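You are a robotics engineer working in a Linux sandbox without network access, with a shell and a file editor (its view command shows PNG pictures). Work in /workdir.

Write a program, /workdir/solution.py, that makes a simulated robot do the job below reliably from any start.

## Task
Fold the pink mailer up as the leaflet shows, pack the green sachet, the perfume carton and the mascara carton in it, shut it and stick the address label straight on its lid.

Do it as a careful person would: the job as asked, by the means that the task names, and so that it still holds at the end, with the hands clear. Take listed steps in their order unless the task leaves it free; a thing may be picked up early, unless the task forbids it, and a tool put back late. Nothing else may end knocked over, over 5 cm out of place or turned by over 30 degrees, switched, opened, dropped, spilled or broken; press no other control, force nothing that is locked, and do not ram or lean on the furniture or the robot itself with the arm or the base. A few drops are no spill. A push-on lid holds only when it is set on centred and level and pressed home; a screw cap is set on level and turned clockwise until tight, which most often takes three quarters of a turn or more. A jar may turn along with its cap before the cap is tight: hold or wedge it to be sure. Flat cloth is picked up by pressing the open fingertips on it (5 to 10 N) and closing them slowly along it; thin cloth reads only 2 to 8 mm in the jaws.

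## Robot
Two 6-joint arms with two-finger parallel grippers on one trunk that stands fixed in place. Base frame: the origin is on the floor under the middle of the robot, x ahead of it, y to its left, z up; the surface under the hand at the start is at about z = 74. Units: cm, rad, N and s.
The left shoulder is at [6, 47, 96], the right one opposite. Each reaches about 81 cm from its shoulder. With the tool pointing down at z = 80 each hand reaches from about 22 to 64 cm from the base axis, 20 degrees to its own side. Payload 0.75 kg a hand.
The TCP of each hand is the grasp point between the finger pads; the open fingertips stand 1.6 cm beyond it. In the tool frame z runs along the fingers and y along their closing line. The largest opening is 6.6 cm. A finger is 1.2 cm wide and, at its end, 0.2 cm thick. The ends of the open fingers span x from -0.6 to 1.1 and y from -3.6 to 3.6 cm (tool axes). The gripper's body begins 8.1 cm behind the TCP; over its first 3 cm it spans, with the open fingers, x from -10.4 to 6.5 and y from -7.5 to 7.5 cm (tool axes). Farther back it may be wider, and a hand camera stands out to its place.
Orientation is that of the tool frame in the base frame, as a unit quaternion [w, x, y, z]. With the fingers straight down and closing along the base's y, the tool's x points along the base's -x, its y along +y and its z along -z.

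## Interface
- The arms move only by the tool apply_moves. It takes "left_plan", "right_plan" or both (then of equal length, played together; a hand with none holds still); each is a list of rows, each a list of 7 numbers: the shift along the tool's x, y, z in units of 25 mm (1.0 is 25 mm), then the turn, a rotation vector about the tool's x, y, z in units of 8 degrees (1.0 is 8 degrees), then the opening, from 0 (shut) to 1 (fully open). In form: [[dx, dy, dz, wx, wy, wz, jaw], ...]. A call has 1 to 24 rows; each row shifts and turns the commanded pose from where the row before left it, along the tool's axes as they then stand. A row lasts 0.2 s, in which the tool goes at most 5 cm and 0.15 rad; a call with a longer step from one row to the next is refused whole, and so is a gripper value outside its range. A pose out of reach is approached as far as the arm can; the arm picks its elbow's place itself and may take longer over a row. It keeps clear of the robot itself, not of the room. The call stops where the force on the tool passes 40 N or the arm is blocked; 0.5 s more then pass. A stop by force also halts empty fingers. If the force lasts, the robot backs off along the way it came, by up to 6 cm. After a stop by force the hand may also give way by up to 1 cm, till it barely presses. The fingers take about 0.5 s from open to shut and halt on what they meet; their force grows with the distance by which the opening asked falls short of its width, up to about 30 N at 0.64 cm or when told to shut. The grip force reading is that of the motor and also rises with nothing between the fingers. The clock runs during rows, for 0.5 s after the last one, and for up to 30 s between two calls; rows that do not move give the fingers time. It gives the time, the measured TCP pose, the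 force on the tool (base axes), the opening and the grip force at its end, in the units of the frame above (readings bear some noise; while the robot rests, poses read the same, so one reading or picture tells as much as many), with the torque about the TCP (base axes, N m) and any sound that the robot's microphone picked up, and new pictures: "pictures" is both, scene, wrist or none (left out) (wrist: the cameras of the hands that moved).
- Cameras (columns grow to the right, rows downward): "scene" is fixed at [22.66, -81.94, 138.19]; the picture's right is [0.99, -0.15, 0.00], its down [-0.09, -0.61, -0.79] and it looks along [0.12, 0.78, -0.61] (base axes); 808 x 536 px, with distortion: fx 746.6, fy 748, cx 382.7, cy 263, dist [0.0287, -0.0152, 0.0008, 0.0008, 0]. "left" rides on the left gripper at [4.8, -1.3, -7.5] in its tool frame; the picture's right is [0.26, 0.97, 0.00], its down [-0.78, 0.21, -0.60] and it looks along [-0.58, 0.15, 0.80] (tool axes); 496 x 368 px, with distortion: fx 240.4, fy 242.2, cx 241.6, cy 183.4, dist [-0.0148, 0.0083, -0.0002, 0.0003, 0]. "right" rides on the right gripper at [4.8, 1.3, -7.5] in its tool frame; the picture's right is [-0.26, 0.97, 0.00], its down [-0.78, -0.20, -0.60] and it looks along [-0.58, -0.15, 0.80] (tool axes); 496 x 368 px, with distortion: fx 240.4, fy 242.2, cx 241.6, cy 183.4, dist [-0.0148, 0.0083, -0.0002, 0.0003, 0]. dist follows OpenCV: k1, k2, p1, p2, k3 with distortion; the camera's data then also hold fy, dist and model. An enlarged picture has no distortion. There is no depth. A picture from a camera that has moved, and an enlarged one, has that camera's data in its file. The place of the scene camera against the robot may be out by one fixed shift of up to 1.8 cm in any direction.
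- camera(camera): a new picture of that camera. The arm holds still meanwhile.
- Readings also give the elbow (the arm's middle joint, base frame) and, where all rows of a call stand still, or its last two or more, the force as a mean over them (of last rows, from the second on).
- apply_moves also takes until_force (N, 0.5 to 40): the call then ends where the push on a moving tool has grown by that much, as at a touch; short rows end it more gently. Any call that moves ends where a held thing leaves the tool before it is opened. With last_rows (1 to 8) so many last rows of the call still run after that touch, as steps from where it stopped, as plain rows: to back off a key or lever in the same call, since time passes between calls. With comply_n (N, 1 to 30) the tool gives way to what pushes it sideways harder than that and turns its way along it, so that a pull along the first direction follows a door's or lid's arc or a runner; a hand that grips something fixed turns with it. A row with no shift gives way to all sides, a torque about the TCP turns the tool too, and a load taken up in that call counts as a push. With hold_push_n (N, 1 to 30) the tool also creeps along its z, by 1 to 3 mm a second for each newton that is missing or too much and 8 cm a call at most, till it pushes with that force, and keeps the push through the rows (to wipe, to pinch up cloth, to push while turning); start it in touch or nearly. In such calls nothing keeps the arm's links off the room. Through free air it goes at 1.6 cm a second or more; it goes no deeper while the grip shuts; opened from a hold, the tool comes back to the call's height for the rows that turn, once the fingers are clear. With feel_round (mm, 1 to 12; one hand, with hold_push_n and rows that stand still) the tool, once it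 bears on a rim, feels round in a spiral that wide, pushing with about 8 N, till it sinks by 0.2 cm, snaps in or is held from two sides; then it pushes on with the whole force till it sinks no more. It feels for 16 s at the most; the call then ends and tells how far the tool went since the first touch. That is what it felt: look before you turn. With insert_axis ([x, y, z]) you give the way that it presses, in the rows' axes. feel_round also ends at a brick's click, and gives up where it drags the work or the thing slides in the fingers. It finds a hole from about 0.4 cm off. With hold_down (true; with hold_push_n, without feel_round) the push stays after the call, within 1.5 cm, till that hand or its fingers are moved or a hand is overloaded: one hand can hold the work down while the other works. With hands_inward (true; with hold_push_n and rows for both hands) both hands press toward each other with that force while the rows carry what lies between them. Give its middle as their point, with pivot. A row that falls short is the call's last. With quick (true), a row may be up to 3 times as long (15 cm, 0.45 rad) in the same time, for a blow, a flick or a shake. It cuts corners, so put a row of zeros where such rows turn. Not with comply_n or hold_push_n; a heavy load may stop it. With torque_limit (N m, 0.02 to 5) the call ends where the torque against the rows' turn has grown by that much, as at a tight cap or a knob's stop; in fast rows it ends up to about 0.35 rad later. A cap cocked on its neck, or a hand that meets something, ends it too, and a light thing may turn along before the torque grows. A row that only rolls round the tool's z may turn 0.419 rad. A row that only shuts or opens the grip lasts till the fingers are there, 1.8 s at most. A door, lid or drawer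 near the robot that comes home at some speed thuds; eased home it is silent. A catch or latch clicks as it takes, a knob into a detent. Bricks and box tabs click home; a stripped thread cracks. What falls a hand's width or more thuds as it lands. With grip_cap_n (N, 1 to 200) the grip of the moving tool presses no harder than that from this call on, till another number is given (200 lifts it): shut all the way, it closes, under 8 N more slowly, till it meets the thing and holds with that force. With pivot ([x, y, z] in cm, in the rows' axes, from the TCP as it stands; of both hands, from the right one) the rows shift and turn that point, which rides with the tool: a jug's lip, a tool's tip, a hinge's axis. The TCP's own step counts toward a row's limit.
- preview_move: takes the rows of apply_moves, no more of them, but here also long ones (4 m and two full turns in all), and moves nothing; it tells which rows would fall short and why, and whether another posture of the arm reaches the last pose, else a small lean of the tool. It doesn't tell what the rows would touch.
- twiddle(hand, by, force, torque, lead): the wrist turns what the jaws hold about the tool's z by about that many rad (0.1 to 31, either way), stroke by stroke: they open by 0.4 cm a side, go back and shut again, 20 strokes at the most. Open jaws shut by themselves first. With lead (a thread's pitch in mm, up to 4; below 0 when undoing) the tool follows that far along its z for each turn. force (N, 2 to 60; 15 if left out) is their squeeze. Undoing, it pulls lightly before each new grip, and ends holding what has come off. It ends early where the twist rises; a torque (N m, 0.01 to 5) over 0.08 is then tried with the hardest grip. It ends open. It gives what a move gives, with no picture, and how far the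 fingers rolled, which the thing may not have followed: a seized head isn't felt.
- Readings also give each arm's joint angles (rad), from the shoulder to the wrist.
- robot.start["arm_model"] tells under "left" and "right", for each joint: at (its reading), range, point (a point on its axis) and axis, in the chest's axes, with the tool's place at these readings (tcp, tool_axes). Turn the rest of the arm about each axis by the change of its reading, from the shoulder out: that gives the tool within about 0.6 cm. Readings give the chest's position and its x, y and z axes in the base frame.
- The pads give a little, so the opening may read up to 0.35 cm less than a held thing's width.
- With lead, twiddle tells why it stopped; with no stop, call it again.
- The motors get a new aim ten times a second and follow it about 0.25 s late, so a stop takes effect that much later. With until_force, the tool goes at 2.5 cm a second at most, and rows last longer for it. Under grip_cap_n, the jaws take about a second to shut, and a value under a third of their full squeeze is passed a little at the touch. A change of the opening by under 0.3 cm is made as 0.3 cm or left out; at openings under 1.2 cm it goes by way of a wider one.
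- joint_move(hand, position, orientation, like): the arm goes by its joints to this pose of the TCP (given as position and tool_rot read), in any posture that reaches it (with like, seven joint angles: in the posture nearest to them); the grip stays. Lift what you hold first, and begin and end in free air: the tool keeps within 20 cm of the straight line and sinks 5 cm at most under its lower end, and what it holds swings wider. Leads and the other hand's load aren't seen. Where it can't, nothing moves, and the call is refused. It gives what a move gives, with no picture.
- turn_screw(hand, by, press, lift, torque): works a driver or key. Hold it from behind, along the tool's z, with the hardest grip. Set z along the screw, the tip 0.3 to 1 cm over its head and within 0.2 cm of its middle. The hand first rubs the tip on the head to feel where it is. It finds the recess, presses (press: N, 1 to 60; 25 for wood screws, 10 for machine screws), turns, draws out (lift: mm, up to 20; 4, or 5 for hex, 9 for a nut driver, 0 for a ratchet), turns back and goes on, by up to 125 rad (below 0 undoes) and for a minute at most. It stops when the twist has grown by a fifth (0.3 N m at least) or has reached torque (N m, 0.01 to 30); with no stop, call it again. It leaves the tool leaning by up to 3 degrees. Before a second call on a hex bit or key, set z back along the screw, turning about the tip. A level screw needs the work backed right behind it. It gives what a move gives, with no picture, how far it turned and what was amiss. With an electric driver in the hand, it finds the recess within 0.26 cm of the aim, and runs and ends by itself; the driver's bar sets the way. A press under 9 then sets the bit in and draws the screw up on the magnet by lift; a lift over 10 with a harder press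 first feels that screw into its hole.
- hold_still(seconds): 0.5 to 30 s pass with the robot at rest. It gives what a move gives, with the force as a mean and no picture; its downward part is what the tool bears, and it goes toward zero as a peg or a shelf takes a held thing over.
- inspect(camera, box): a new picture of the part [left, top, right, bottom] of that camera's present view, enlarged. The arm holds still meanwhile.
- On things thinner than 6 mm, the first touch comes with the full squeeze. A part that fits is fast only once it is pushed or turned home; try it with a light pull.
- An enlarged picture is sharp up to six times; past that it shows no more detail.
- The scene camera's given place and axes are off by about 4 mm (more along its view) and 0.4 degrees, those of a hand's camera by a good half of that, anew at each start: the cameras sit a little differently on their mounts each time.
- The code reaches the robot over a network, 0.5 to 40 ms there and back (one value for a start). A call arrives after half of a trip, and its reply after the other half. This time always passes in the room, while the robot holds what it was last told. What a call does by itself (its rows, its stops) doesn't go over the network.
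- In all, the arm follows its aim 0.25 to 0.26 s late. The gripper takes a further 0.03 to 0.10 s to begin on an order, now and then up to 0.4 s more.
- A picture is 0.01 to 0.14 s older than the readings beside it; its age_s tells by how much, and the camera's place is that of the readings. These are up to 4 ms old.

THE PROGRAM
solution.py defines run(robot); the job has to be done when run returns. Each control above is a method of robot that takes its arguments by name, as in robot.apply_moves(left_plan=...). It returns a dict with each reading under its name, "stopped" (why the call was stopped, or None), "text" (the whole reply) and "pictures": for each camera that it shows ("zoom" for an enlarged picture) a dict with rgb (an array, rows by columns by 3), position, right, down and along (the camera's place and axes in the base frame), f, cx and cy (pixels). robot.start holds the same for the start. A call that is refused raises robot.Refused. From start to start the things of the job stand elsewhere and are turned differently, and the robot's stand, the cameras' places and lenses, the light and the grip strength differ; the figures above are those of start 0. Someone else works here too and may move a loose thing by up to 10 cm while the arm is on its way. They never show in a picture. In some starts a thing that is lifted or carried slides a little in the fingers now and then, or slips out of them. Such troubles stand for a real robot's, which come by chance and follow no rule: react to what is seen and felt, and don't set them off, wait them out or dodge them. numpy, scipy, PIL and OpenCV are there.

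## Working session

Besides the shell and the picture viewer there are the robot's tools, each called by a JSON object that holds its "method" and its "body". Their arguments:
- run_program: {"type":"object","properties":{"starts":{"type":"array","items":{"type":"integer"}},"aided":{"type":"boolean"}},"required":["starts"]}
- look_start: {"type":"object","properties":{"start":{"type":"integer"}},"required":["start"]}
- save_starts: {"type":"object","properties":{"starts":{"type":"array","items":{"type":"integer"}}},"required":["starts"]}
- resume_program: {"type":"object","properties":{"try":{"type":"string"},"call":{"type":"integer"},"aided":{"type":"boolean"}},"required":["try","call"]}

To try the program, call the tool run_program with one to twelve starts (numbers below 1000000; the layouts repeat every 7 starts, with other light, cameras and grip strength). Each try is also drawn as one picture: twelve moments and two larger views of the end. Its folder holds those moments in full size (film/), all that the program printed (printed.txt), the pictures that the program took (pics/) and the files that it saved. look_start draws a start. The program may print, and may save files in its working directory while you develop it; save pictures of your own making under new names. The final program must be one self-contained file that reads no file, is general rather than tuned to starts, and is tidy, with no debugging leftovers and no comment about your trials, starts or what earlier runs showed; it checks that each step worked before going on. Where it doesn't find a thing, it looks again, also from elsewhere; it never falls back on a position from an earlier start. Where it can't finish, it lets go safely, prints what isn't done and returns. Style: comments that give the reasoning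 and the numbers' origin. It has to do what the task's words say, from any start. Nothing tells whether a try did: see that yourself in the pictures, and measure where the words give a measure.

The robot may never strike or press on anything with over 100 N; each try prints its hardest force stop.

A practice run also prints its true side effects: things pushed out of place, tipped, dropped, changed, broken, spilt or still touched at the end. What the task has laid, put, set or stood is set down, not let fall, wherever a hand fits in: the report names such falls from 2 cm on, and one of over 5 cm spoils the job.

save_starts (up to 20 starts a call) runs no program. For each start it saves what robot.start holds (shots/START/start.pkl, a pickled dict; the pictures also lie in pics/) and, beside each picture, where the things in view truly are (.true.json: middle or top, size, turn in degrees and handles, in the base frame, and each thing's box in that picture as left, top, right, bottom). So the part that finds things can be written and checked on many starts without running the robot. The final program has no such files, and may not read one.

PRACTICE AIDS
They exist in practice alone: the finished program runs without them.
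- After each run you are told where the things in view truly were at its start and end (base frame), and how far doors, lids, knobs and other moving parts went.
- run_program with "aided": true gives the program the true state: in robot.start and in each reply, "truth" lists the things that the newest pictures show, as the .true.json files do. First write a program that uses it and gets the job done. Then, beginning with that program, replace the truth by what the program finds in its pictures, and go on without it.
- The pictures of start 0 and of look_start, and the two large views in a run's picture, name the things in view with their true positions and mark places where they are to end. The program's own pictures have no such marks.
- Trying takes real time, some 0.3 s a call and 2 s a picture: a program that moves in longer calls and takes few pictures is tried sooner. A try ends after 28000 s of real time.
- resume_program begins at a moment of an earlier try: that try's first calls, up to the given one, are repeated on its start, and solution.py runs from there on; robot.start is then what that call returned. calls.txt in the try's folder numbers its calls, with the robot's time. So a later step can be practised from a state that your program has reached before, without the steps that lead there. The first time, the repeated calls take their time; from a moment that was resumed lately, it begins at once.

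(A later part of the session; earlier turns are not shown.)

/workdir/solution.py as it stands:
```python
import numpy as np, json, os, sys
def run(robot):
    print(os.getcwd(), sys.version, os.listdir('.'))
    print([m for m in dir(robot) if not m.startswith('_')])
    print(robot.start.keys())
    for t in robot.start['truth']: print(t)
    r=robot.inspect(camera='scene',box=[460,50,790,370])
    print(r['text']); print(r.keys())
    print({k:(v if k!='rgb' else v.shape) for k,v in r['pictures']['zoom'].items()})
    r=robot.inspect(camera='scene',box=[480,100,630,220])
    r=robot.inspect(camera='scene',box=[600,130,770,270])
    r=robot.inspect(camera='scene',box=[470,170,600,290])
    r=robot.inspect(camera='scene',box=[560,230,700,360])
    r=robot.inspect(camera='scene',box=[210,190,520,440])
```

```bash
cd /workdir; ls -R runs/002_start3 | head -40; head -c 2500 runs/002_start3/printed.txt; cat runs/002_start3/calls.txt
```

```text
runs/002_start3:
calls.txt
film
film.png
pics
printed.txt
solution.py

runs/002_start3/film:
00_0s.png
01_0s.png
02_0s.png
03_0s.png
04_0s.png
05_0s.png
06_0s.png
07_0s.png
08_0s.png
09_0s.png
10_0s.png
11_0s.png

runs/002_start3/pics:
000_left.json
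000_left.png
000_right.json
000_right.png
000_scene.json
000_scene.png
001_zoom.json
001_zoom.png
002_zoom.json
002_zoom.png
003_zoom.json
003_zoom.png
004_zoom.json
004_zoom.png
005_zoom.json
005_zoom.png
006_zoom.json
/workdir/runs/002_start3 3.13.15 (main, Aug  5 2026, 12:25:43) [GCC 15.3.0] ['.link', 'solution.py', 'printed.txt', 'pics']
['Refused', 'start']
dict_keys(['stopped', 'text', 'clock', 'left_position', 'left_tool_rot', 'left_wrist_force', 'left_ft_torque', 'left_grip_width', 'left_gripper_force', 'left_joint angles', 'left_elbow', 'right_position', 'right_tool_rot', 'right_wrist_force', 'right_ft_torque', 'right_grip_width', 'right_gripper_force', 'right_joint angles', 'right_elbow', 'chest position', 'chest axes', 'truth', 'pictures', 'arm_model'])
{'name': 'pink mailer', 'centre': [35.9, -0.2, 74.1], 'size': [18.6, 11.3, 0.3], 'yaw': -84.0, 'tilt': 0, 'foot_top_z': [74.0, 74.3]}
{'name': 'green sachet', 'centre': [50.6, -35.1, 78.4], 'size': [6.0, 0.6, 8.0], 'yaw': -103.0, 'tilt': 0, 'foot_top_z': [74.4, 82.4]}
{'name': 'pink mailer inside', 'top': [36.3, -0.2, 74.3], 'size': [14.2, 8.6], 'yaw': -84.0}
{'name': 'perfume carton', 'centre': [43.3, -33.5, 77.2], 'size': [7.5, 2.8, 1.7], 'yaw': -100.0, 'tilt': 0, 'foot_top_z': [76.4, 78.1]}
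{'name': 'mascara carton', 'centre': [36.0, -31.8, 77.2], 'size': [9.0, 2.0, 1.7], 'yaw': -94.0, 'tilt': 0, 'foot_top_z': [76.4, 78.1]}
{'name': 'address label', 'centre': [39.7, 38.1, 81.5], 'size': [6.0, 8.5, 0.0], 'yaw': -116.0, 'tilt': 0, 'foot_top_z': [81.4, 81.6]}
{'name': 'pink mailer right inner wall', 'centre': [37.8, -19.5, 74.1], 'handles': [[38.1, -21.8, 74.1]], 'moves': 'turns', 'axis': [-1.0, -0.1, 0.0], 'pivot': [37.5, -16.4, 74.1], 'now': 0.0, 'shut_open': [90.0, 0.0]}
{'name': 'pink mailer right wall top', 'centre': [37.5, -16.1, 74.1], 'moves': 'turns', 'axis': [-1.0, -0.1, 0.0], 'pivot': [37.4, -15.7, 74.1], 'now': 0.0, 'shut_open': [90.0, 0.0]}
{'name': 'pink mailer right outer wall', 'centre': [37.1, -12.6, 74.1], 'moves': 'turns', 'axis': [-1.0, -0.1, 0.0], 'pivot': [36.8, -9.5, 74.1], 'now': -0.0, 'shut_open': [90.0, 0.0]}
{'name': 'pink mailer right front ear', 'centre': [28.4, -12.5, 74.1], 'handles': [[29.0, -14.4, 74.1]], 'moves': 'turns', 'axis': [-1.0, -0.1, 0.0], 'pivot': [28.0, -10.0, 74.1], 'now': -0.0, 'shut_open': [90.0, 0.0]}
{'name': 'sample block', 'centre': [42.8, -33.3, 75.2], 'size': [12.0, 23.0, 2.4], 'yaw': -103.0, 'tilt': 0, 'foot_top_z': [74.0, 76.4]}
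{'name': 'pink mailer left outer wall', 'centre': [34.7, 12.2, 74.1], 'moves': 'turns', 'axis': [1.0, 0.1, 0.0], 'pivot': [35.0, 9.1, 74.1], 'now': -0.0, 'shut_open': [90.0, 0.0]}
{'name': 'pink mailer right back ear', 'centre': [451 0.1 s inspect
2 0.1 s inspect
3 0.2 s inspect
4 0.2 s inspect
5 0.2 s inspect
6 0.3 s inspect
```

View /workdir/runs/002_start3/pics/001_zoom.png

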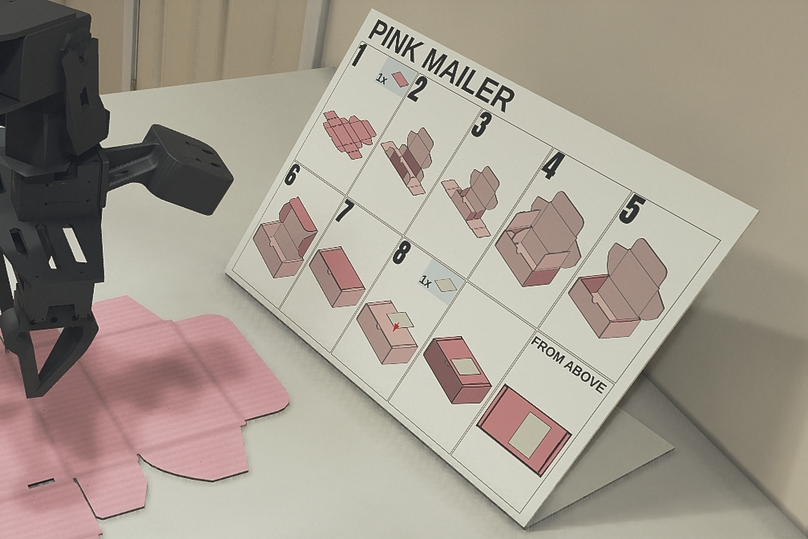

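View /workdir/runs/002_start3/pics/002_zoom.png

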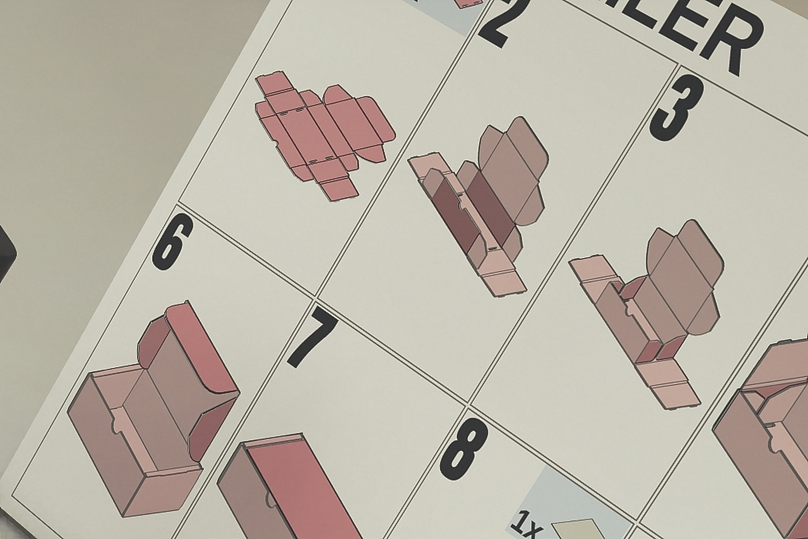

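View /workdir/runs/002_start3/pics/003_zoom.png

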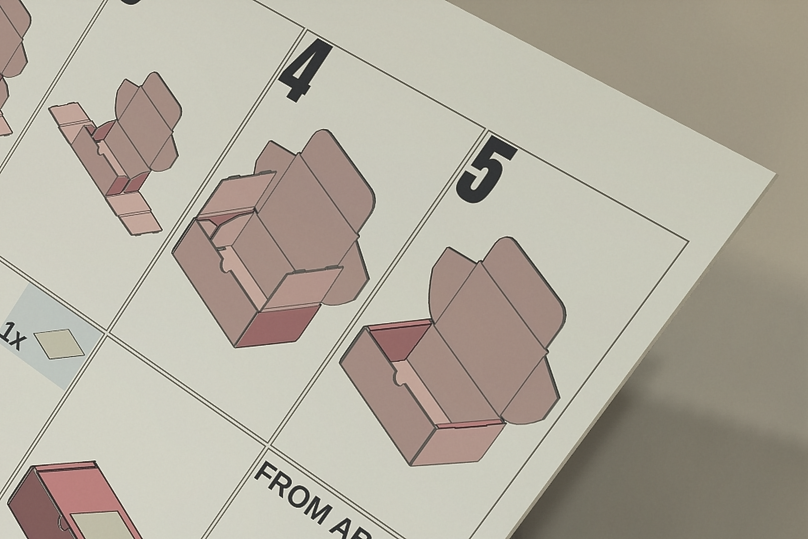

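View /workdir/runs/002_start3/pics/004_zoom.png

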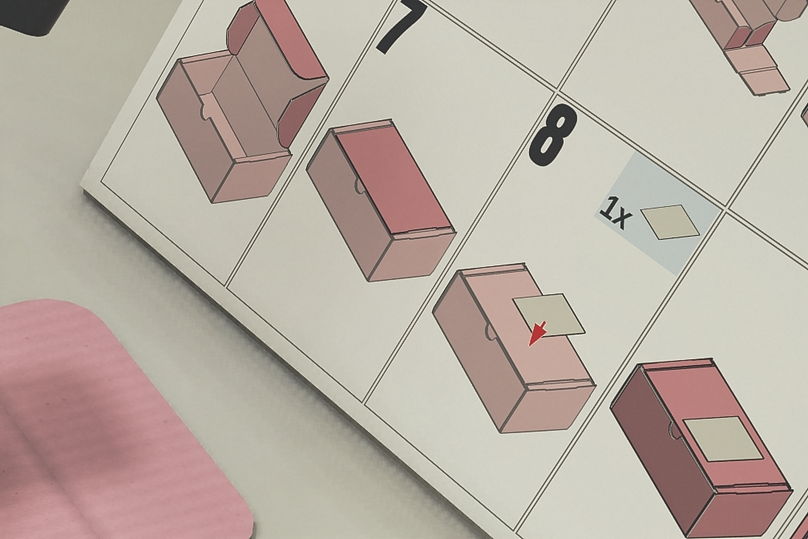

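View /workdir/runs/002_start3/pics/005_zoom.png

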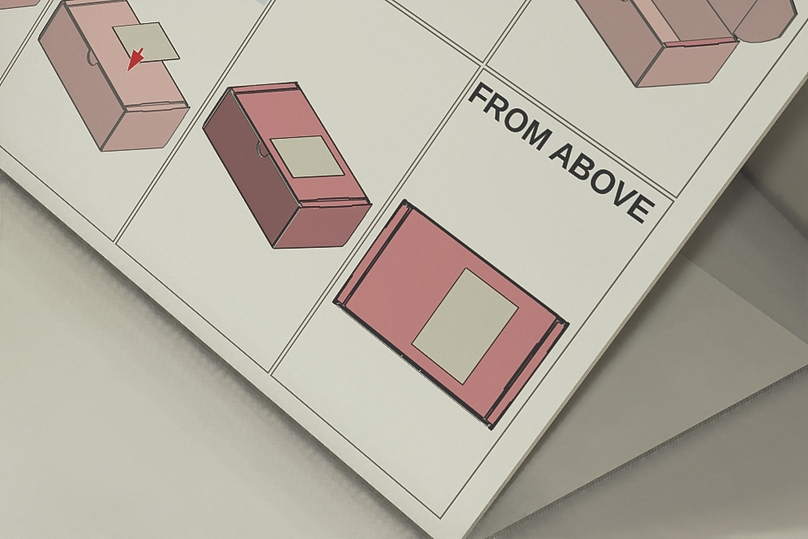

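View /workdir/runs/002_start3/pics/006_zoom.png

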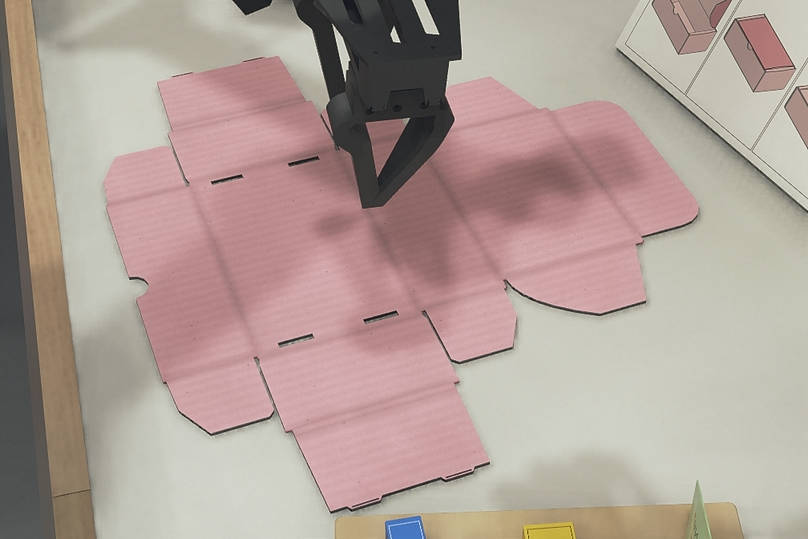

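```bash
cd /workdir; python3 --version; python3 -m pip list 2>/dev/null | head -40; which gcc g++ cc; python3 -c "
import cv2, numpy as np
ims=[np.hstack([cv2.imread(f'shots/{i}/pics/000_left.png'),cv2.imread(f'shots/{i}/pics/000_right.png')]) for i in [0,2,5]]
cv2.imwrite('dev/m1.png',np.vstack(ims))
import pickle
for i in range(14):
    d=pickle.load(open(f'shots/{i}/start.pkl','rb'))
    print(i,d['left_position'],d['right_position'],d['chest position'],d['arm_model']['left']['point'][1],d['pictures']['scene']['position'],d['pictures']['scene']['f'],d['pictures']['left']['f'],d['pictures']['left']['dist'][:2], d['pictures']['left']['rgb'].shape)
"
```

```text
Python 3.13.15
0 [35.19, 0.69, 98.76] [34.17, -28.85, 101.66] [-0.0, 0.01, 95.99] [6.0, 47.0, 0.0] [ 22.66 -81.94 138.19] 746.6 240.4 [-0.0148  0.0083] (368, 496, 3)
1 [35.09, 3.8, 100.13] [39.62, -24.84, 100.26] [-0.0, -0.0, 95.99] [6.0, 47.0, 0.0] [  45.16 -111.82  157.57] 748.9 240.4 [-0.0148  0.0083] (368, 496, 3)
2 [34.96, 4.83, 99.71] [33.87, -24.57, 107.8] [0.01, -0.01, 96.01] [6.0, 47.0, 0.0] [-43.52 107.14 189.45] 748.9 240.4 [-0.0148  0.0083] (368, 496, 3)
3 [34.51, 7.53, 102.78] [36.43, -20.4, 99.92] [0.0, -0.01, 96.01] [6.0, 47.0, 0.0] [ 23.32 -75.38 143.94] 674.6 240.4 [-0.0148  0.0083] (368, 496, 3)
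4 [33.67, 10.87, 103.95] [35.04, -27.91, 102.19] [0.01, 0.01, 96.02] [6.0, 47.0, 0.0] [ 15.4   70.6  154.22] 549.0 240.4 [-0.0148  0.0083] (368, 496, 3)
5 [27.95, 7.44, 105.67] [41.17, -26.36, 104.1] [-0.01, 0.02, 96.0] [6.0, 47.0, 0.0] [ 19.17  70.27 147.7 ] 657.4 240.4 [-0.0148  0.0083] (368, 496, 3)
6 [34.66, 6.55, 103.41] [34.27, -23.91, 100.92] [-0.02, -0.0, 95.99] [6.0, 47.0, 0.0] [  6.65  98.1  176.8 ] 748.9 240.4 [-0.0148  0.0083] (368, 496, 3)
7 [35.19, 1.43, 98.54] [39.04, -33.15, 106.92] [-0.01, -0.01, 96.01] [6.0, 47.0, 0.0] [  11.   -106.21  162.44] 748.9 240.4 [-0.0148  0.0083] (368, 496, 3)
8 [35.01, 4.18, 97.25] [34.46, -23.61, 104.03] [0.0, -0.0, 96.01] [6.0, 47.0, 0.0] [  5.49 -68.88 196.49] 748.9 240.4 [-0.0148  0.0083] (368, 496, 3)
9 [34.79, 5.67, 96.98] [35.78, -21.51, 99.49] [0.0, -0.01, 96.0] [6.0, 47.0, 0.0] [ 17.73  72.5  193.16] 717.6 240.4 [-0.0148  0.0083] (368, 496, 3)
10 [34.54, 7.27, 97.79] [38.3, -31.41, 101.82] [0.0, -0.01, 95.99] [6.0, 47.0, 0.0] [   4.17 -105.82  153.9 ] 748.9 240.4 [-0.0148  0.0083] (368, 496, 3)
11 [33.65, 10.93, 103.56] [35.57, -21.9, 101.86] [-0.0, 0.0, 96.01] [6.0, 47.0, 0.0] [-11.1  -67.2  191.85] 748.9 240.4 [-0.0148  0.0083] (368, 496, 3)
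12 [33.8, 10.17, 101.61] [36.35, -20.49, 99.29] [0.02, -0.01, 95.99] [6.0, 47.0, 0.0] [  2.03 103.83 216.62] 748.9 240.4 [-0.0148  0.0083] (368, 496, 3)
13 [28.45, 5.02, 104.1] [34.39, -23.76, 105.33] [-0.0, -0.0, 96.0] [6.0, 47.0, 0.0] [ 36.09  68.13 163.58] 519.9 240.4 [-0.0148  0.0083] (368, 496, 3)which: no gcc in (/usr/local/sbin:/usr/local/bin:/usr/sbin:/usr/bin:/sbin:/bin)
which: no g++ in (/usr/local/sbin:/usr/local/bin:/usr/sbin:/usr/bin:/sbin:/bin)
which: no cc in (/usr/local/sbin:/usr/local/bin:/usr/sbin:/usr/bin:/sbin:/bin)
```

View /workdir/dev/m1.png

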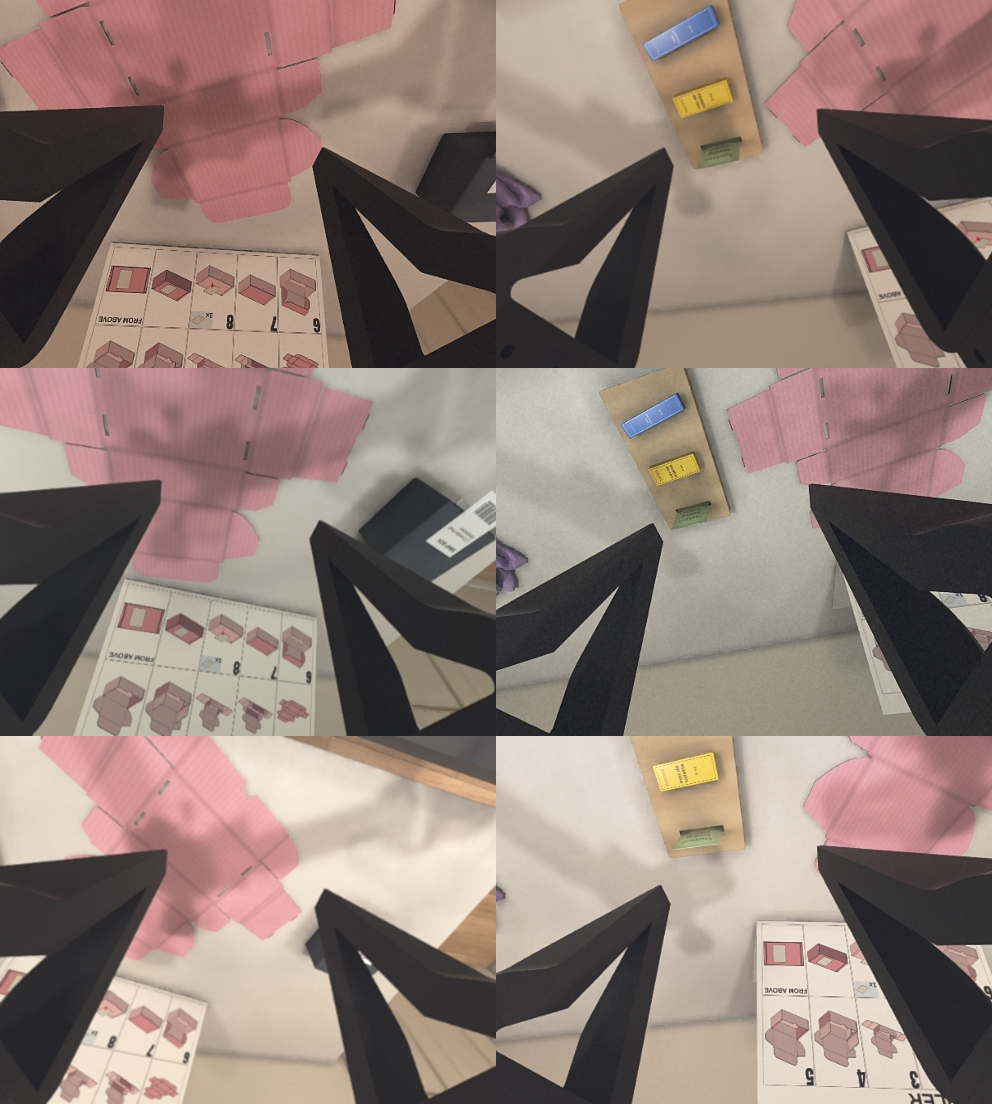

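```bash
cd /workdir; cat > dev/base0.py <<'EOF'
import numpy as np, pickle
from scipy.spatial.transform import Rotation as Rot
np.set_printoptions(precision=2, suppress=True, linewidth=160)
def q2R(q): return Rot.from_quat([q[1],q[2],q[3],q[0]]).as_matrix()
def R2q(R):
    q=Rot.from_matrix(R).as_quat(); return [q[3],q[0],q[1],q[2]]
def rv(v): return Rot.from_rotvec(v).as_matrix()
def logR(R): return Rot.from_matrix(R).as_rotvec()
DOWN=np.array([[-1.,0,0],[0,1,0],[0,0,-1]])
def Rz(d): return rv([0,0,np.radians(d)])
def Ry(d): return rv([0,np.radians(d),0])
def Rx(d): return rv([np.radians(d),0,0])
class Bot:
    def __init__(s,robot):
        s.r=robot; s.last=robot.start
        s.cmd={h:s.pose(h) for h in('left','right')}
        s.jaw={h:1.0 for h in('left','right')}
    def pose(s,h): return np.array(s.last[h+'_position'],float), q2R(s.last[h+'_tool_rot'])
    def rows(s,h,p,R,n,jaw):
        p0,R0=s.cmd[h]; w=logR(R0.T@R)/n; out=[]; Rc=R0
        for i in range(n):
            d=Rc.T@(p-p0)/n
            out.append([*(d/2.5),*(np.degrees(w)/8),jaw]); Rc=Rc@rv(w)
        return out
    def go(s,step=3.0,still=0,**kw):
        t={h:kw.pop(h) for h in('left','right') if h in kw}
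        n=1
        for h,x in t.items():
            p0,R0=s.cmd[h]
            n=max(n,int(np.ceil(np.linalg.norm(np.array(x[0])-p0)/step)),int(np.ceil(np.linalg.norm(logR(R0.T@x[1]))/0.14)))
        plans={}
        for h,x in t.items():
            if len(x)>2: s.jaw[h]=x[2]
            plans[h]=s.rows(h,np.array(x[0],float),x[1],n,s.jaw[h])+[[0]*6+[s.jaw[h]]]*still
            s.cmd[h]=(np.array(x[0],float),x[1])
        n+=still
        for i in range(0,n,24):
            k=dict(kw)
            if i+24<n: k.pop('pictures',None)
            s.last=s.r.apply_moves(**{h+'_plan':[[float(a) for a in r] for r in plans[h][i:i+24]] for h in plans},**k)
            if s.last['stopped']: print('STOP',s.last['stopped']); break
        for h in t:
            p,R=s.pose(h)
            print(h,'t',s.last['clock'],'at',p,'err',p-s.cmd[h][0],'rot',np.degrees(logR(R@s.cmd[h][1].T)),'F',s.last[h+'_wrist_force'],'w',s.last[h+'_grip_width'])
        return s.last
EOF
cat dev/base0.py > solution.py; cat >> solution.py <<'EOF'
def run(robot):
    b=Bot(robot)
    z=[[0,0,0,0,0,0,1.0]]
    for i in range(3):
        r=b.last=robot.apply_moves(left_plan=z*2); print(r['left_position'],r['left_tool_rot'])
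    print(r['text'])
    b.go(left=([30,35,100],DOWN),right=([30,-45,100],DOWN))
    for i in range(3):
        r=b.last=robot.apply_moves(left_plan=z*2); print(r['left_position'],r['left_tool_rot'])
    robot.camera(camera='scene')
    robot.inspect(camera='scene',box=[230,150,600,420])
    for box in ([260,190,400,290],[380,180,520,280],[470,190,590,300],[260,270,420,400],[400,290,560,420]):
        robot.inspect(camera='scene',box=box)
    b.go(left=([38,0,102],Ry(25)@DOWN),pictures='both')
    b.go(left=([38,0,102],Ry(25)@DOWN,0.0),pictures='both')
    b.go(left=([35,0,92],DOWN,0.0),pictures='both')
    for k in range(4):
        b.go(left=([35,0,92-0.3*(k+1)],DOWN,0.0))
    for k in range(4):
        b.go(left=([35,0,90.8+0.3*(k+1)],DOWN,0.0))
    for k in range(4):
        b.go(left=([35+0.3*(k+1),0,92],DOWN,0.0))
    for k in range(4):
        b.go(left=([36.2,0.3*(k+1),92],DOWN,0.0))
    b.go(left=([35,0,85],DOWN,0.0),pictures='both')
    robot.inspect(camera='scene',box=[250,0,600,290])
    b.go(left=([35,0,85],Rz(-80)@DOWN,0.0),pictures='both')
    robot.inspect(camera='scene',box=[250,0,600,290])
    b.go(left=([35,0,85],Rz(-80)@DOWN,1.0),pictures='both')
    robot.inspect(camera='scene',box=[250,0,600,290])
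    b.go(left=([35,-3,79],DOWN,0.0))
    r=b.go(left=([35,-3,73],DOWN,0.0),step=0.5,until_force=4)
    print(r['text'])
    for i in range(3):
        r=b.last=robot.apply_moves(left_plan=[[0,0,0,0,0,0,0]]*3); print(r['left_position'],r['left_tool_rot'],r['left_wrist_force'])
    r=b.last=robot.apply_moves(left_plan=[[0,0,-1,0,0,0,0]]*2); print(r['left_position'],r['left_tool_rot'],r['left_wrist_force'])
    print(robot.preview_move(left_plan=[[0,0,-1,0,0,0,0],[-30,0,0,0,0,0,0]])['text'])
EOF
```

```text
(no output)
```

{"method": "run_program", "body": {"starts": [0]}}

```text
start 0: the program ran to its end; ended at 39 s after 46 calls; force stops 0; side effects: none; picture: runs/003_start0/film.png
truly, at the start (base frame, cm): pink mailer middle [34.6, -5.7, 74.1], turned -59.0 degrees; green sachet middle [45.7, -35.1, 78.4], turned -89.0 degrees; pink mailer inside top [35.0, -5.5, 74.3], turned -59.0 degrees; perfume carton middle [38.2, -35.3, 77.2], turned -86.0 degrees; mascara carton middle [30.7, -35.4, 77.2], turned -80.0 degrees; address label middle [35.7, 37.3, 81.5], turned -73.0 degrees; pink mailer back wall middle [42.2, -1.2, 74.1], turned to -0.0 degrees (shut 90.0, open 0.0); pink mailer left back ear middle [36.2, 8.6, 74.1], turned to 0.0 degrees (shut 90.0, open 0.0); pink mailer left outer wall middle [28.2, 5.1, 74.1], turned to -0.0 degrees (shut 90.0, open 0.0); pink mailer left wall top middle [26.4, 8.0, 74.1], turned to 0.0 degrees (shut 90.0, open 0.0); sample block middle [37.7, -35.3, 75.2], turned -89.0 degrees; pink mailer front wall middle [27.1, -10.2, 74.1], turned to 0.0 degrees (shut 90.0, open 0.0); pink mailer left front ear middle [21.3, -0.3, 74.1], turned to -0.0 degrees (shut 90.0, open 0.0); pink mailer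 lid middle [49.6, 3.3, 74.1], turned to -0.0 degrees (shut 90.0, open 0.0); pink mailer left inner wall middle [24.7, 11.0, 74.1], turned to 0.0 degrees (shut 90.0, open 0.0); pink mailer left lid wing middle [44.2, 12.3, 74.1], turned to 0.0 degrees (shut 90.0, open 0.0)
truly, at the end (base frame, cm): pink mailer middle [34.7, -5.8, 74.1], turned -59.0 degrees; green sachet middle [45.7, -35.1, 78.4], turned -89.0 degrees; pink mailer inside top [35.0, -5.6, 74.3], turned -59.0 degrees; perfume carton middle [38.2, -35.3, 77.2], turned -86.0 degrees; mascara carton middle [30.7, -35.4, 77.2], turned -80.0 degrees; pink mailer left back ear middle [36.2, 8.5, 74.2], turned to 0.0 degrees (shut 90.0, open 0.0); pink mailer left outer wall middle [28.3, 5.0, 74.2], turned to 0.0 degrees (shut 90.0, open 0.0); pink mailer back wall middle [42.3, -1.2, 74.1], turned to -0.0 degrees (shut 90.0, open 0.0); pink mailer left wall top middle [26.5, 8.0, 74.2], turned to -0.0 degrees (shut 90.0, open 0.0); pink mailer left lid wing middle [44.3, 12.2, 74.2], turned to 0.0 degrees (shut 90.0, open 0.0); pink mailer left inner wall middle [24.7, 10.9, 74.2], turned to -0.0 degrees (shut 90.0, open 0.0); pink mailer lid middle [49.7, 3.2, 74.2], turned to 0.0 degrees (shut 90.0, open 0.0); pink mailer left front ear middle [21.4, -0.3, 74.2], turned to -0.0 degrees (shut 90.0, open 0.0); pink mailer front wall middle [27.2, -10.3, 74.2], turned to 0.0 degrees (shut 90.0, open 0.0); pink mailer right back ear middle [48.0, -11.2, 74.1], turned to 0.0 degrees (shut 90.0, open 0.0); pink mailer right outer wall middle [41.1, -16.5, 74.1], turned to -0.0 degrees (shut 90.0, open 0.0)
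truly, parts that move: pink mailer back wall turns from 90 (shut) to 0 (open) degrees: -0 at the start, -0 to -0 on the way, -0 at the end; pink mailer left back ear turns from 90 (shut) to 0 (open) degrees: 0 at the start, 0 to 0 on the way, 0 at the end; pink mailer left outer wall turns from 90 (shut) to 0 (open) degrees: -0 at the start, -0 to -0 on the way, 0 at the end; pink mailer left wall top turns from 90 (shut) to 0 (open) degrees: 0 at the start, 0 to 0 on the way, -0 at the end; pink mailer front wall turns from 90 (shut) to 0 (open) degrees: 0 at the start, 0 to 0 on the way, 0 at the end; pink mailer left front ear turns from 90 (shut) to 0 (open) degrees: -0 at the start, -0 to -0 on the way, -0 at the end; pink mailer lid turns from 90 (shut) to 0 (open) degrees: -0 at the start, -0 to -0 on the way, 0 at the end; pink mailer left inner wall turns from 90 (shut) to 0 (open) degrees: 0 at the start, 0 to 0 on the way, -0 at the end
.2 at [35.38  6.22 91.68] err [-0.82  5.92 -0.32] rot [-0.46 -4.36  0.  ] F [2.1, -3.4, 0.7] w 0.0
left t 23.9 at [35.39  6.54 91.23] err [-0.81  5.94 -0.77] rot [-0.11 -4.24  0.  ] F [4.2, -6.2, -0.2] w 0.0
left t 24.6 at [35.34  6.83 90.96] err [-0.86  5.93 -1.04] rot [ 0.23 -4.01  0.  ] F [4.8, -7.8, -0.3] w 0.0
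left t 25.4 at [35.27  7.09 91.  ] err [-0.93  5.89 -1.  ] rot [ 0.23 -4.01  0.  ] F [4.6, -8.1, -1.2] w 0.0
left t 26.5 at [35.18  6.01 85.19] err [0.18 6.01 0.19] rot [-0.92 -4.81  0.  ] F [-0.1, -0.7, 1.2] w 0.0
left t 29.0 at [35.08  6.13 84.88] err [ 0.08  6.13 -0.12] rot [-0.65 -4.69  0.64] F [-1.8, 1.8, 0.7] w 0.0
left t 30.2 at [35.06  6.12 84.88] err [ 0.06  6.12 -0.12] rot [-0.73 -4.62  0.48] F [-0.9, 1.7, 1.5] w 6.59
left t 32.7 at [35.54  3.36 78.9 ] err [ 0.54  6.36 -0.1 ] rot [-0.23 -4.36 -0.23] F [-5.1, 6.7, 0.9] w 0.0
STOP stopped in row 8 (left hand): the force on the tool changed by as much as was asked; the commanded pose now lies on the row's line, as far along as the tool got
left t 34.9 at [35.68  3.01 76.  ] err [0.68 6.01 3.  ] rot [-0.57 -4.47 -0.11] F [3.0, -3.8, 0.2] w 0.0
clock: 34.9
left_position: [35.68, 3.01, 76.0]
left_tool_rot: [0.039, 0.001, 0.999, -0.005]
left_wrist_force: [3.0, -3.8, 0.2]
left_ft_torque: [-0.01, 0.05, -0.05]
left_grip_width: 0.0
left_gripper_force: 23.1
left_joint angles: [1.0, 0.845, 0.0, 1.271, -0.072, 0.976, 1.035]
left_elbow: [20.29, 24.78, 111.49]
right_position: [30.02, -44.89, 99.87]
right_tool_rot: [0.001, 0.0, 1.0, 0.004]
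right_wrist_force: [1.5, 0.2, 1.1]
right_ft_torque: [-0.01, 0.11, 0.06]
right_grip_width: 6.59
right_gripper_force: 0.0
right_joint angles: [0.08, -0.368, 0.0, 2.15, 0.009, 1.36, 0.079]
right_elbow: [0.8, -47.38, 126.09]
left joints allow a turn about the tool's z of: [4.014, -1.92]
chest position: [-0.0, 0.01, 95.99]
chest axes: [[1.0, 0.0, 0.0], [0.0, 1.0, 0.0], [0.0, 0.0, 1.0]]
stopped in row 8 (left hand): the force on the tool changed by as much as was asked; the commanded pose now lies on the row's line, as far along as the tool got
[35.65, 3.05, 76.01] [0.038, 0.001, 0.999, -0.003] [0.3, 0.1, 0.3]
[35.65, 3.05, 76.02] [0.038, 0.001, 0.999, -0.003] [-0.1, 0.8, 0.2]
[35.65, 3.05, 76.02] [0.038, 0.001, 0.999, -0.003] [0.5, 1.3, 0.2]
[35.36, 3.52, 79.98] [0.035, -0.002, 0.999, 0.004] [2.8, -2.4, -2.7]
left hand would fall short: row 2 (row 2: joint 2 at its end (1 is at the shoulder); short by 61.4 cm and 0.0 rad; no clear posture reaches the last pose from here)
```

```bash
cd /workdir; head -c 5500 runs/003_start0/printed.txt; ls runs/003_start0/pics | grep png | tr '\n' ' '
```

```text
[35.16, 0.76, 99.04] [-0.007, 0.003, 1.0, 0.01]
[35.16, 0.75, 99.04] [-0.007, 0.003, 1.0, 0.01]
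[35.17, 0.75, 99.05] [-0.007, 0.003, 1.0, 0.01]
clock: 2.8
left_position: [35.17, 0.75, 99.05]
left_tool_rot: [-0.007, 0.003, 1.0, 0.01]
left_wrist_force: [-5.4, 9.2, -2.4]
left_mean force: [-6.0, 9.27, -3.02]
left_ft_torque: [-0.09, -0.01, -0.05]
left_grip_width: 6.59
left_gripper_force: 0.1
left_joint angles: [1.007, 0.819, 0.0, 0.524, 0.002, 1.826, 1.0]
left_elbow: [19.91, 25.0, 112.21]
right_position: [34.2, -28.92, 101.66]
right_tool_rot: [-0.007, -0.002, 1.0, -0.007]
right_wrist_force: [-0.5, -0.6, -0.4]
right_mean force: [-0.35, -0.85, -0.3]
right_ft_torque: [0.09, -0.01, 0.05]
right_grip_width: 6.59
right_gripper_force: 0.1
right_joint angles: [0.572, -0.056, 0.0, 1.782, -0.003, 1.435, 0.569]
right_elbow: [9.6, -44.69, 126.31]
left joints allow a turn about the tool's z of: [4.014, -1.92]
chest position: [-0.0, 0.01, 95.99]
chest axes: [[1.0, 0.0, 0.0], [0.0, 1.0, 0.0], [0.0, 0.0, 1.0]]
left t 5.7 at [30.1  34.94 99.91] err [ 0.1  -0.06 -0.09] rot [-0.69  0.    0.23] F [3.8, -2.6, 0.8] w 6.59
right t 5.7 at [ 30.15 -44.82  99.98] err [ 0.15  0.18 -0.02] rot [0.34 0.   0.  ] F [5.4, 2.0, 1.0] w 6.59
[30.05, 34.96, 99.9] [0.0, -0.001, 1.0, -0.006]
[30.05, 34.97, 99.92] [0.0, -0.001, 1.0, -0.006]
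[30.04, 34.98, 99.91] [-0.001, -0.001, 1.0, -0.006]
left t 11.3 at [ 36.67   6.3  101.94] err [-1.33  6.3  -0.06] rot [-0.45 -4.61  0.1 ] F [-3.7, 3.0, -0.1] w 6.59
left t 12.4 at [ 36.73   6.09 100.92] err [-1.27  6.09 -1.08] rot [-0.01 -4.02  0.47] F [7.1, -8.0, 0.8] w 0.0
left t 13.9 at [34.26  6.05 90.91] err [-0.74  6.05 -1.09] rot [ 0.34 -3.55 -0.34] F [6.0, -7.8, -1.1] w 0.0
left t 14.7 at [34.34  6.01 90.8 ] err [-0.66  6.01 -0.9 ] rot [ 0.11 -4.01 -0.23] F [4.2, -7.4, 0.0] w 0.0
left t 15.4 at [34.33  6.02 90.64] err [-0.67  6.02 -0.76] rot [-0.11 -4.13 -0.34] F [3.8, -6.1, -0.2] w 0.0
left t 16.1 at [34.34  6.06 90.4 ] err [-0.66  6.06 -0.7 ] rot [-0.11 -4.13 -0.34] F [2.7, -3.0, 0.0] w 0.0
left t 16.8 at [34.38  5.98 90.37] err [-0.62  5.98 -0.43] rot [-0.46 -4.36 -0.46] F [3.3, -3.4, 0.8] w 0.0
left t 17.5 at [34.35  6.03 90.36] err [-0.65  6.03 -0.74] rot [-0.34 -4.24 -0.34] F [2.3, -2.9, -0.2] w 0.0
left t 18.2 at [34.23  6.22 90.37] err [-0.77  6.22 -1.03] rot [ 0.34 -3.9  -0.34] F [0.5, -1.2, -2.6] w 0.0
left t 18.9 at [34.18  6.3  90.38] err [-0.82  6.3  -1.32] rot [ 0.46 -3.67 -0.34] F [0.9, 0.2, -2.6] w 0.0
left t 19.7 at [34.13  6.4  90.42] err [-0.87  6.4  -1.58] rot [ 0.8  -3.55 -0.23] F [0.2, 0.2, -3.3] w 0.0
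left t 20.4 at [34.25  6.25 90.76] err [-1.05  6.25 -1.24] rot [ 0.57 -3.67 -0.23] F [-0.8, 0.4, -2.4] w 0.0
left t 21.1 at [34.58  6.24 91.05] err [-1.02  6.24 -0.95] rot [ 0.34 -3.9  -0.11] F [-1.9, 1.6, -2.9] w 0.0
left t 21.8 at [34.85  6.13 91.41] err [-1.05  6.13 -0.59] rot [ 0.   -4.13 -0.11] F [-3.3, 4.2, -1.2] w 0.0
left t 22.5 at [35.15  6.16 91.71] err [-1.05  6.16 -0.29] rot [-0.34 -4.36 -0.11] F [-4.4, 6.2, -0.8] w 0.0
left t 23.2 at [35.38  6.22 91.68] err [-0.82  5.92 -0.32] rot [-0.46 -4.36  0.  ] F [2.1, -3.4, 0.7] w 0.0
left t 23.9 at [35.39  6.54 91.23] err [-0.81  5.94 -0.77] rot [-0.11 -4.24  0.  ] F [4.2, -6.2, -0.2] w 0.0
left t 24.6 at [35.34  6.83 90.96] err [-0.86  5.93 -1.04] rot [ 0.23 -4.01  0.  ] F [4.8, -7.8, -0.3] w 0.0
left t 25.4 at [35.27  7.09 91.  ] err [-0.93  5.89 -1.  ] rot [ 0.23 -4.01  0.  ] F [4.6, -8.1, -1.2] w 0.0
left t 26.5 at [35.18  6.01 85.19] err [0.18 6.01 0.19] rot [-0.92 -4.81  0.  ] F [-0.1, -0.7, 1.2] w 0.0
left t 29.0 at [35.08  6.13 84.88] err [ 0.08  6.13 -0.12] rot [-0.65 -4.69  0.64] F [-1.8, 1.8, 0.7] w 0.0
left t 30.2 at [35.06  6.12 84.88] err [ 0.06  6.12 -0.12] rot [-0.73 -4.62  0.48] F [-0.9, 1.7, 1.5] w 6.59
left t 32.7 at [35.54  3.36 78.9 ] err [ 0.54  6.36 -0.1 ] rot [-0.23 -4.36 -0.23] F [-5.1, 6.7, 0.9] w 0.0
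STOP stopped in row 8 (left hand): the force on the tool changed by as much as was asked; the commanded pose now lies on the row's line, as far along as the tool got
left t 34.9 at [35.68  3.01 76.  ] err [0.68 6.01 3.  ] rot [-0.57 -4.47 -0.11] F [3.0, -3.8, 0.2] w 0.0
clock: 34.9
left_position: [35.68, 3.01, 76.0]
left_tool_rot: [0.039, 0.001, 0.999, -0.005]
left_wrist_force: [3.0, -3.8, 0.2]
left_ft_torque: [-0.01, 0.05, -0.05]
left_grip_width: 0.0
left_gripper_force: 23.1
left_joint angles: [1.0, 0.845, 0.0, 1.271, -0.072, 0.976, 1.035]
left_elbow: [20.29, 24.78, 111.49]
right_position: [30.02, -44.89, 99.87]
right_tool_rot: [0.001, 0.0, 1.0, 0.004]
right_wrist_force: [1.5, 0.2, 1.1]
right_ft_torque: [-0.01, 0.11, 0.06]
right_grip_width: 6.59
right_gripper_force: 0.0
right_joint angles: [0.08, -0.368, 0.0, 2.15, 0.009, 1.36, 0.079]
right_elbow: [0.8, -47.38, 126.09]
left joints allow a turn about the tool's z of: [4.014, -1.92]
chest position: [-0.0, 0.01, 95.99]
chest axes: [[1.0, 0.0, 0.0], [0.0, 1.0, 0.0], [0.0, 0.0, 1.0]]
stopped in row 8 (left hand): the force on the tool changed by as much as was asked; the commanded pose now lies on the row's line, as far along as the tool got
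[35.65, 3.05, 76.01] [0.038, 0.001, 0.999, -0.003] [0.3, 0.1, 0.3]
[35.65, 3.05, 76.02] [0.038, 0.001, 0.999, -0.003] [-0.1, 0.8, 0.2]
[35.65, 3.05, 76.02] [0.038, 0.001, 0.999, -0.003] [0.5, 1.3, 0.2]
[35.36, 3.52, 79.98] [0.035, -0.002, 0.999, 0.004] [2.8, -2.4, -2.7]
left hand would fall short: row 2 (row 2: joint 2 at its end (1 is at the shoulder); short by 61.4 cm and 0.0 rad; no clear posture reaches the last po000_left.png 000_right.png 000_scene.png 009_scene.png 010_zoom.png 011_zoom.png 012_zoom.png 013_zoom.png 014_zoom.png 015_zoom.png 016_left.png 016_scene.png 017_left.png 017_scene.png 018_left.png 018_scene.png 037_left.png 037_scene.png 038_zoom.png 039_left.png 039_scene.png 040_zoom.png 041_left.png 041_scene.png 042_zoom.png 
```

```bash
cd /workdir; cat > dev/mont.py <<'EOF'
import sys,cv2,numpy as np,glob
# usage: mont.py cols width files...
cols=int(sys.argv[1]); W=int(sys.argv[2]); ims=[]
for f in sys.argv[3:]:
    i=cv2.imread(f); h=int(i.shape[0]*W/i.shape[1]); i=cv2.resize(i,(W,h),interpolation=cv2.INTER_AREA)
    cv2.putText(i,f.split('/')[-1][:-4],(3,12),0,0.4,(0,255,255),1); ims.append(i)
rows=[]
for k in range(0,len(ims),cols):
    r=ims[k:k+cols]; H=max(i.shape[0] for i in r)
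    r=[np.pad(i,((0,H-i.shape[0]),(0,0),(0,0))) for i in r]; r+= [np.zeros((H,W,3),np.uint8)]*(cols-len(r)); rows.append(np.hstack(r))
cv2.imwrite('/workdir/dev/m.png',np.vstack(rows))
EOF
P=runs/003_start0/pics; python3 dev/mont.py 3 600 $P/038_zoom.png $P/040_zoom.png $P/042_zoom.png $P/016_left.png $P/017_left.png $P/037_left.png
```

```text
(no output)
```

View /workdir/dev/m.png

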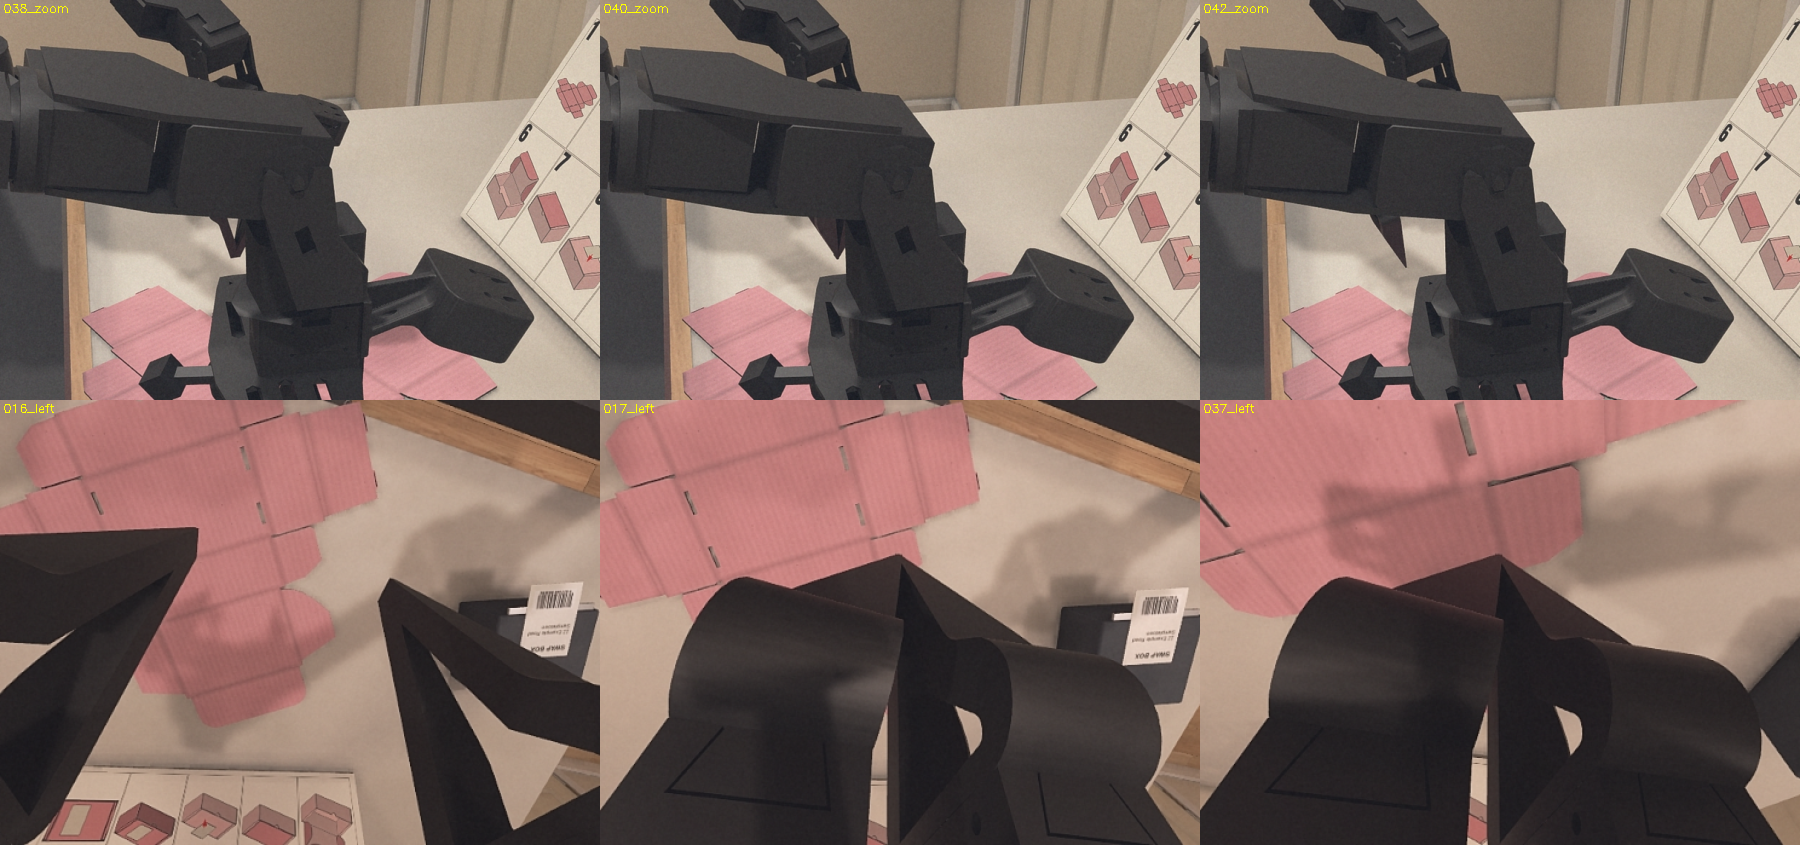

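```bash
cd /workdir
cat > dev/kin.py <<'EOF'
import numpy as np, pickle, sys
sys.path.insert(0,'/workdir/dev')
from base0 import *
d=pickle.load(open('/workdir/shots/0/start.pkl','rb'))
for h in ('left','right'):
    m=d['arm_model'][h]
    P=np.array(m['point']);A=np.array(m['axis']);tcp=np.array(m['tcp']);T=np.array(m['tool_axes']).T
    # unwind to zero
    for j in range(6,-1,-1):
        if j==2: continue
        R=rv(-A[j]*m['at'][j]); o=P[j].copy()
        for k in range(j+1,7): P[k]=o+R@(P[k]-o); A[k]=R@A[k]
        tcp=o+R@(tcp-o); T=R@T
    print(h);print(P);print(A);print(tcp);print(T)
EOF
python3 dev/kin.py
```

```text
left
[[ 6.   47.   -4.81]
 [ 6.   47.    0.  ]
 [ 6.   47.    0.  ]
 [11.96 47.   30.  ]
 [11.96 46.99 50.  ]
 [11.96 47.   60.  ]
 [11.96 47.   70.47]]
[[ 0.  0. -1.]
 [-0.  1.  0.]
 [ 0.  0.  0.]
 [-0.  1. -0.]
 [-0.  0. -1.]
 [-0.  1.  0.]
 [ 0.  0. -1.]]
[11.96 46.99 79.98]
[[ 1.  0. -0.]
 [-0.  1. -0.]
 [ 0.  0.  1.]]
right
[[  6.   -47.    -4.8 ]
 [  6.   -47.    -0.  ]
 [  6.   -47.    -0.  ]
 [ 11.96 -47.    29.99]
 [ 11.95 -47.    49.99]
 [ 11.96 -47.    59.99]
 [ 11.95 -47.01  70.46]]
[[ 0.  0.  1.]
 [ 0.  1.  0.]
 [ 0.  0.  0.]
 [ 0.  1. -0.]
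 [-0. -0.  1.]
 [ 0.  1.  0.]
 [-0. -0.  1.]]
[ 11.95 -47.    79.96]
[[ 1. -0. -0.]
 [ 0.  1. -0.]
 [ 0.  0.  1.]]
```

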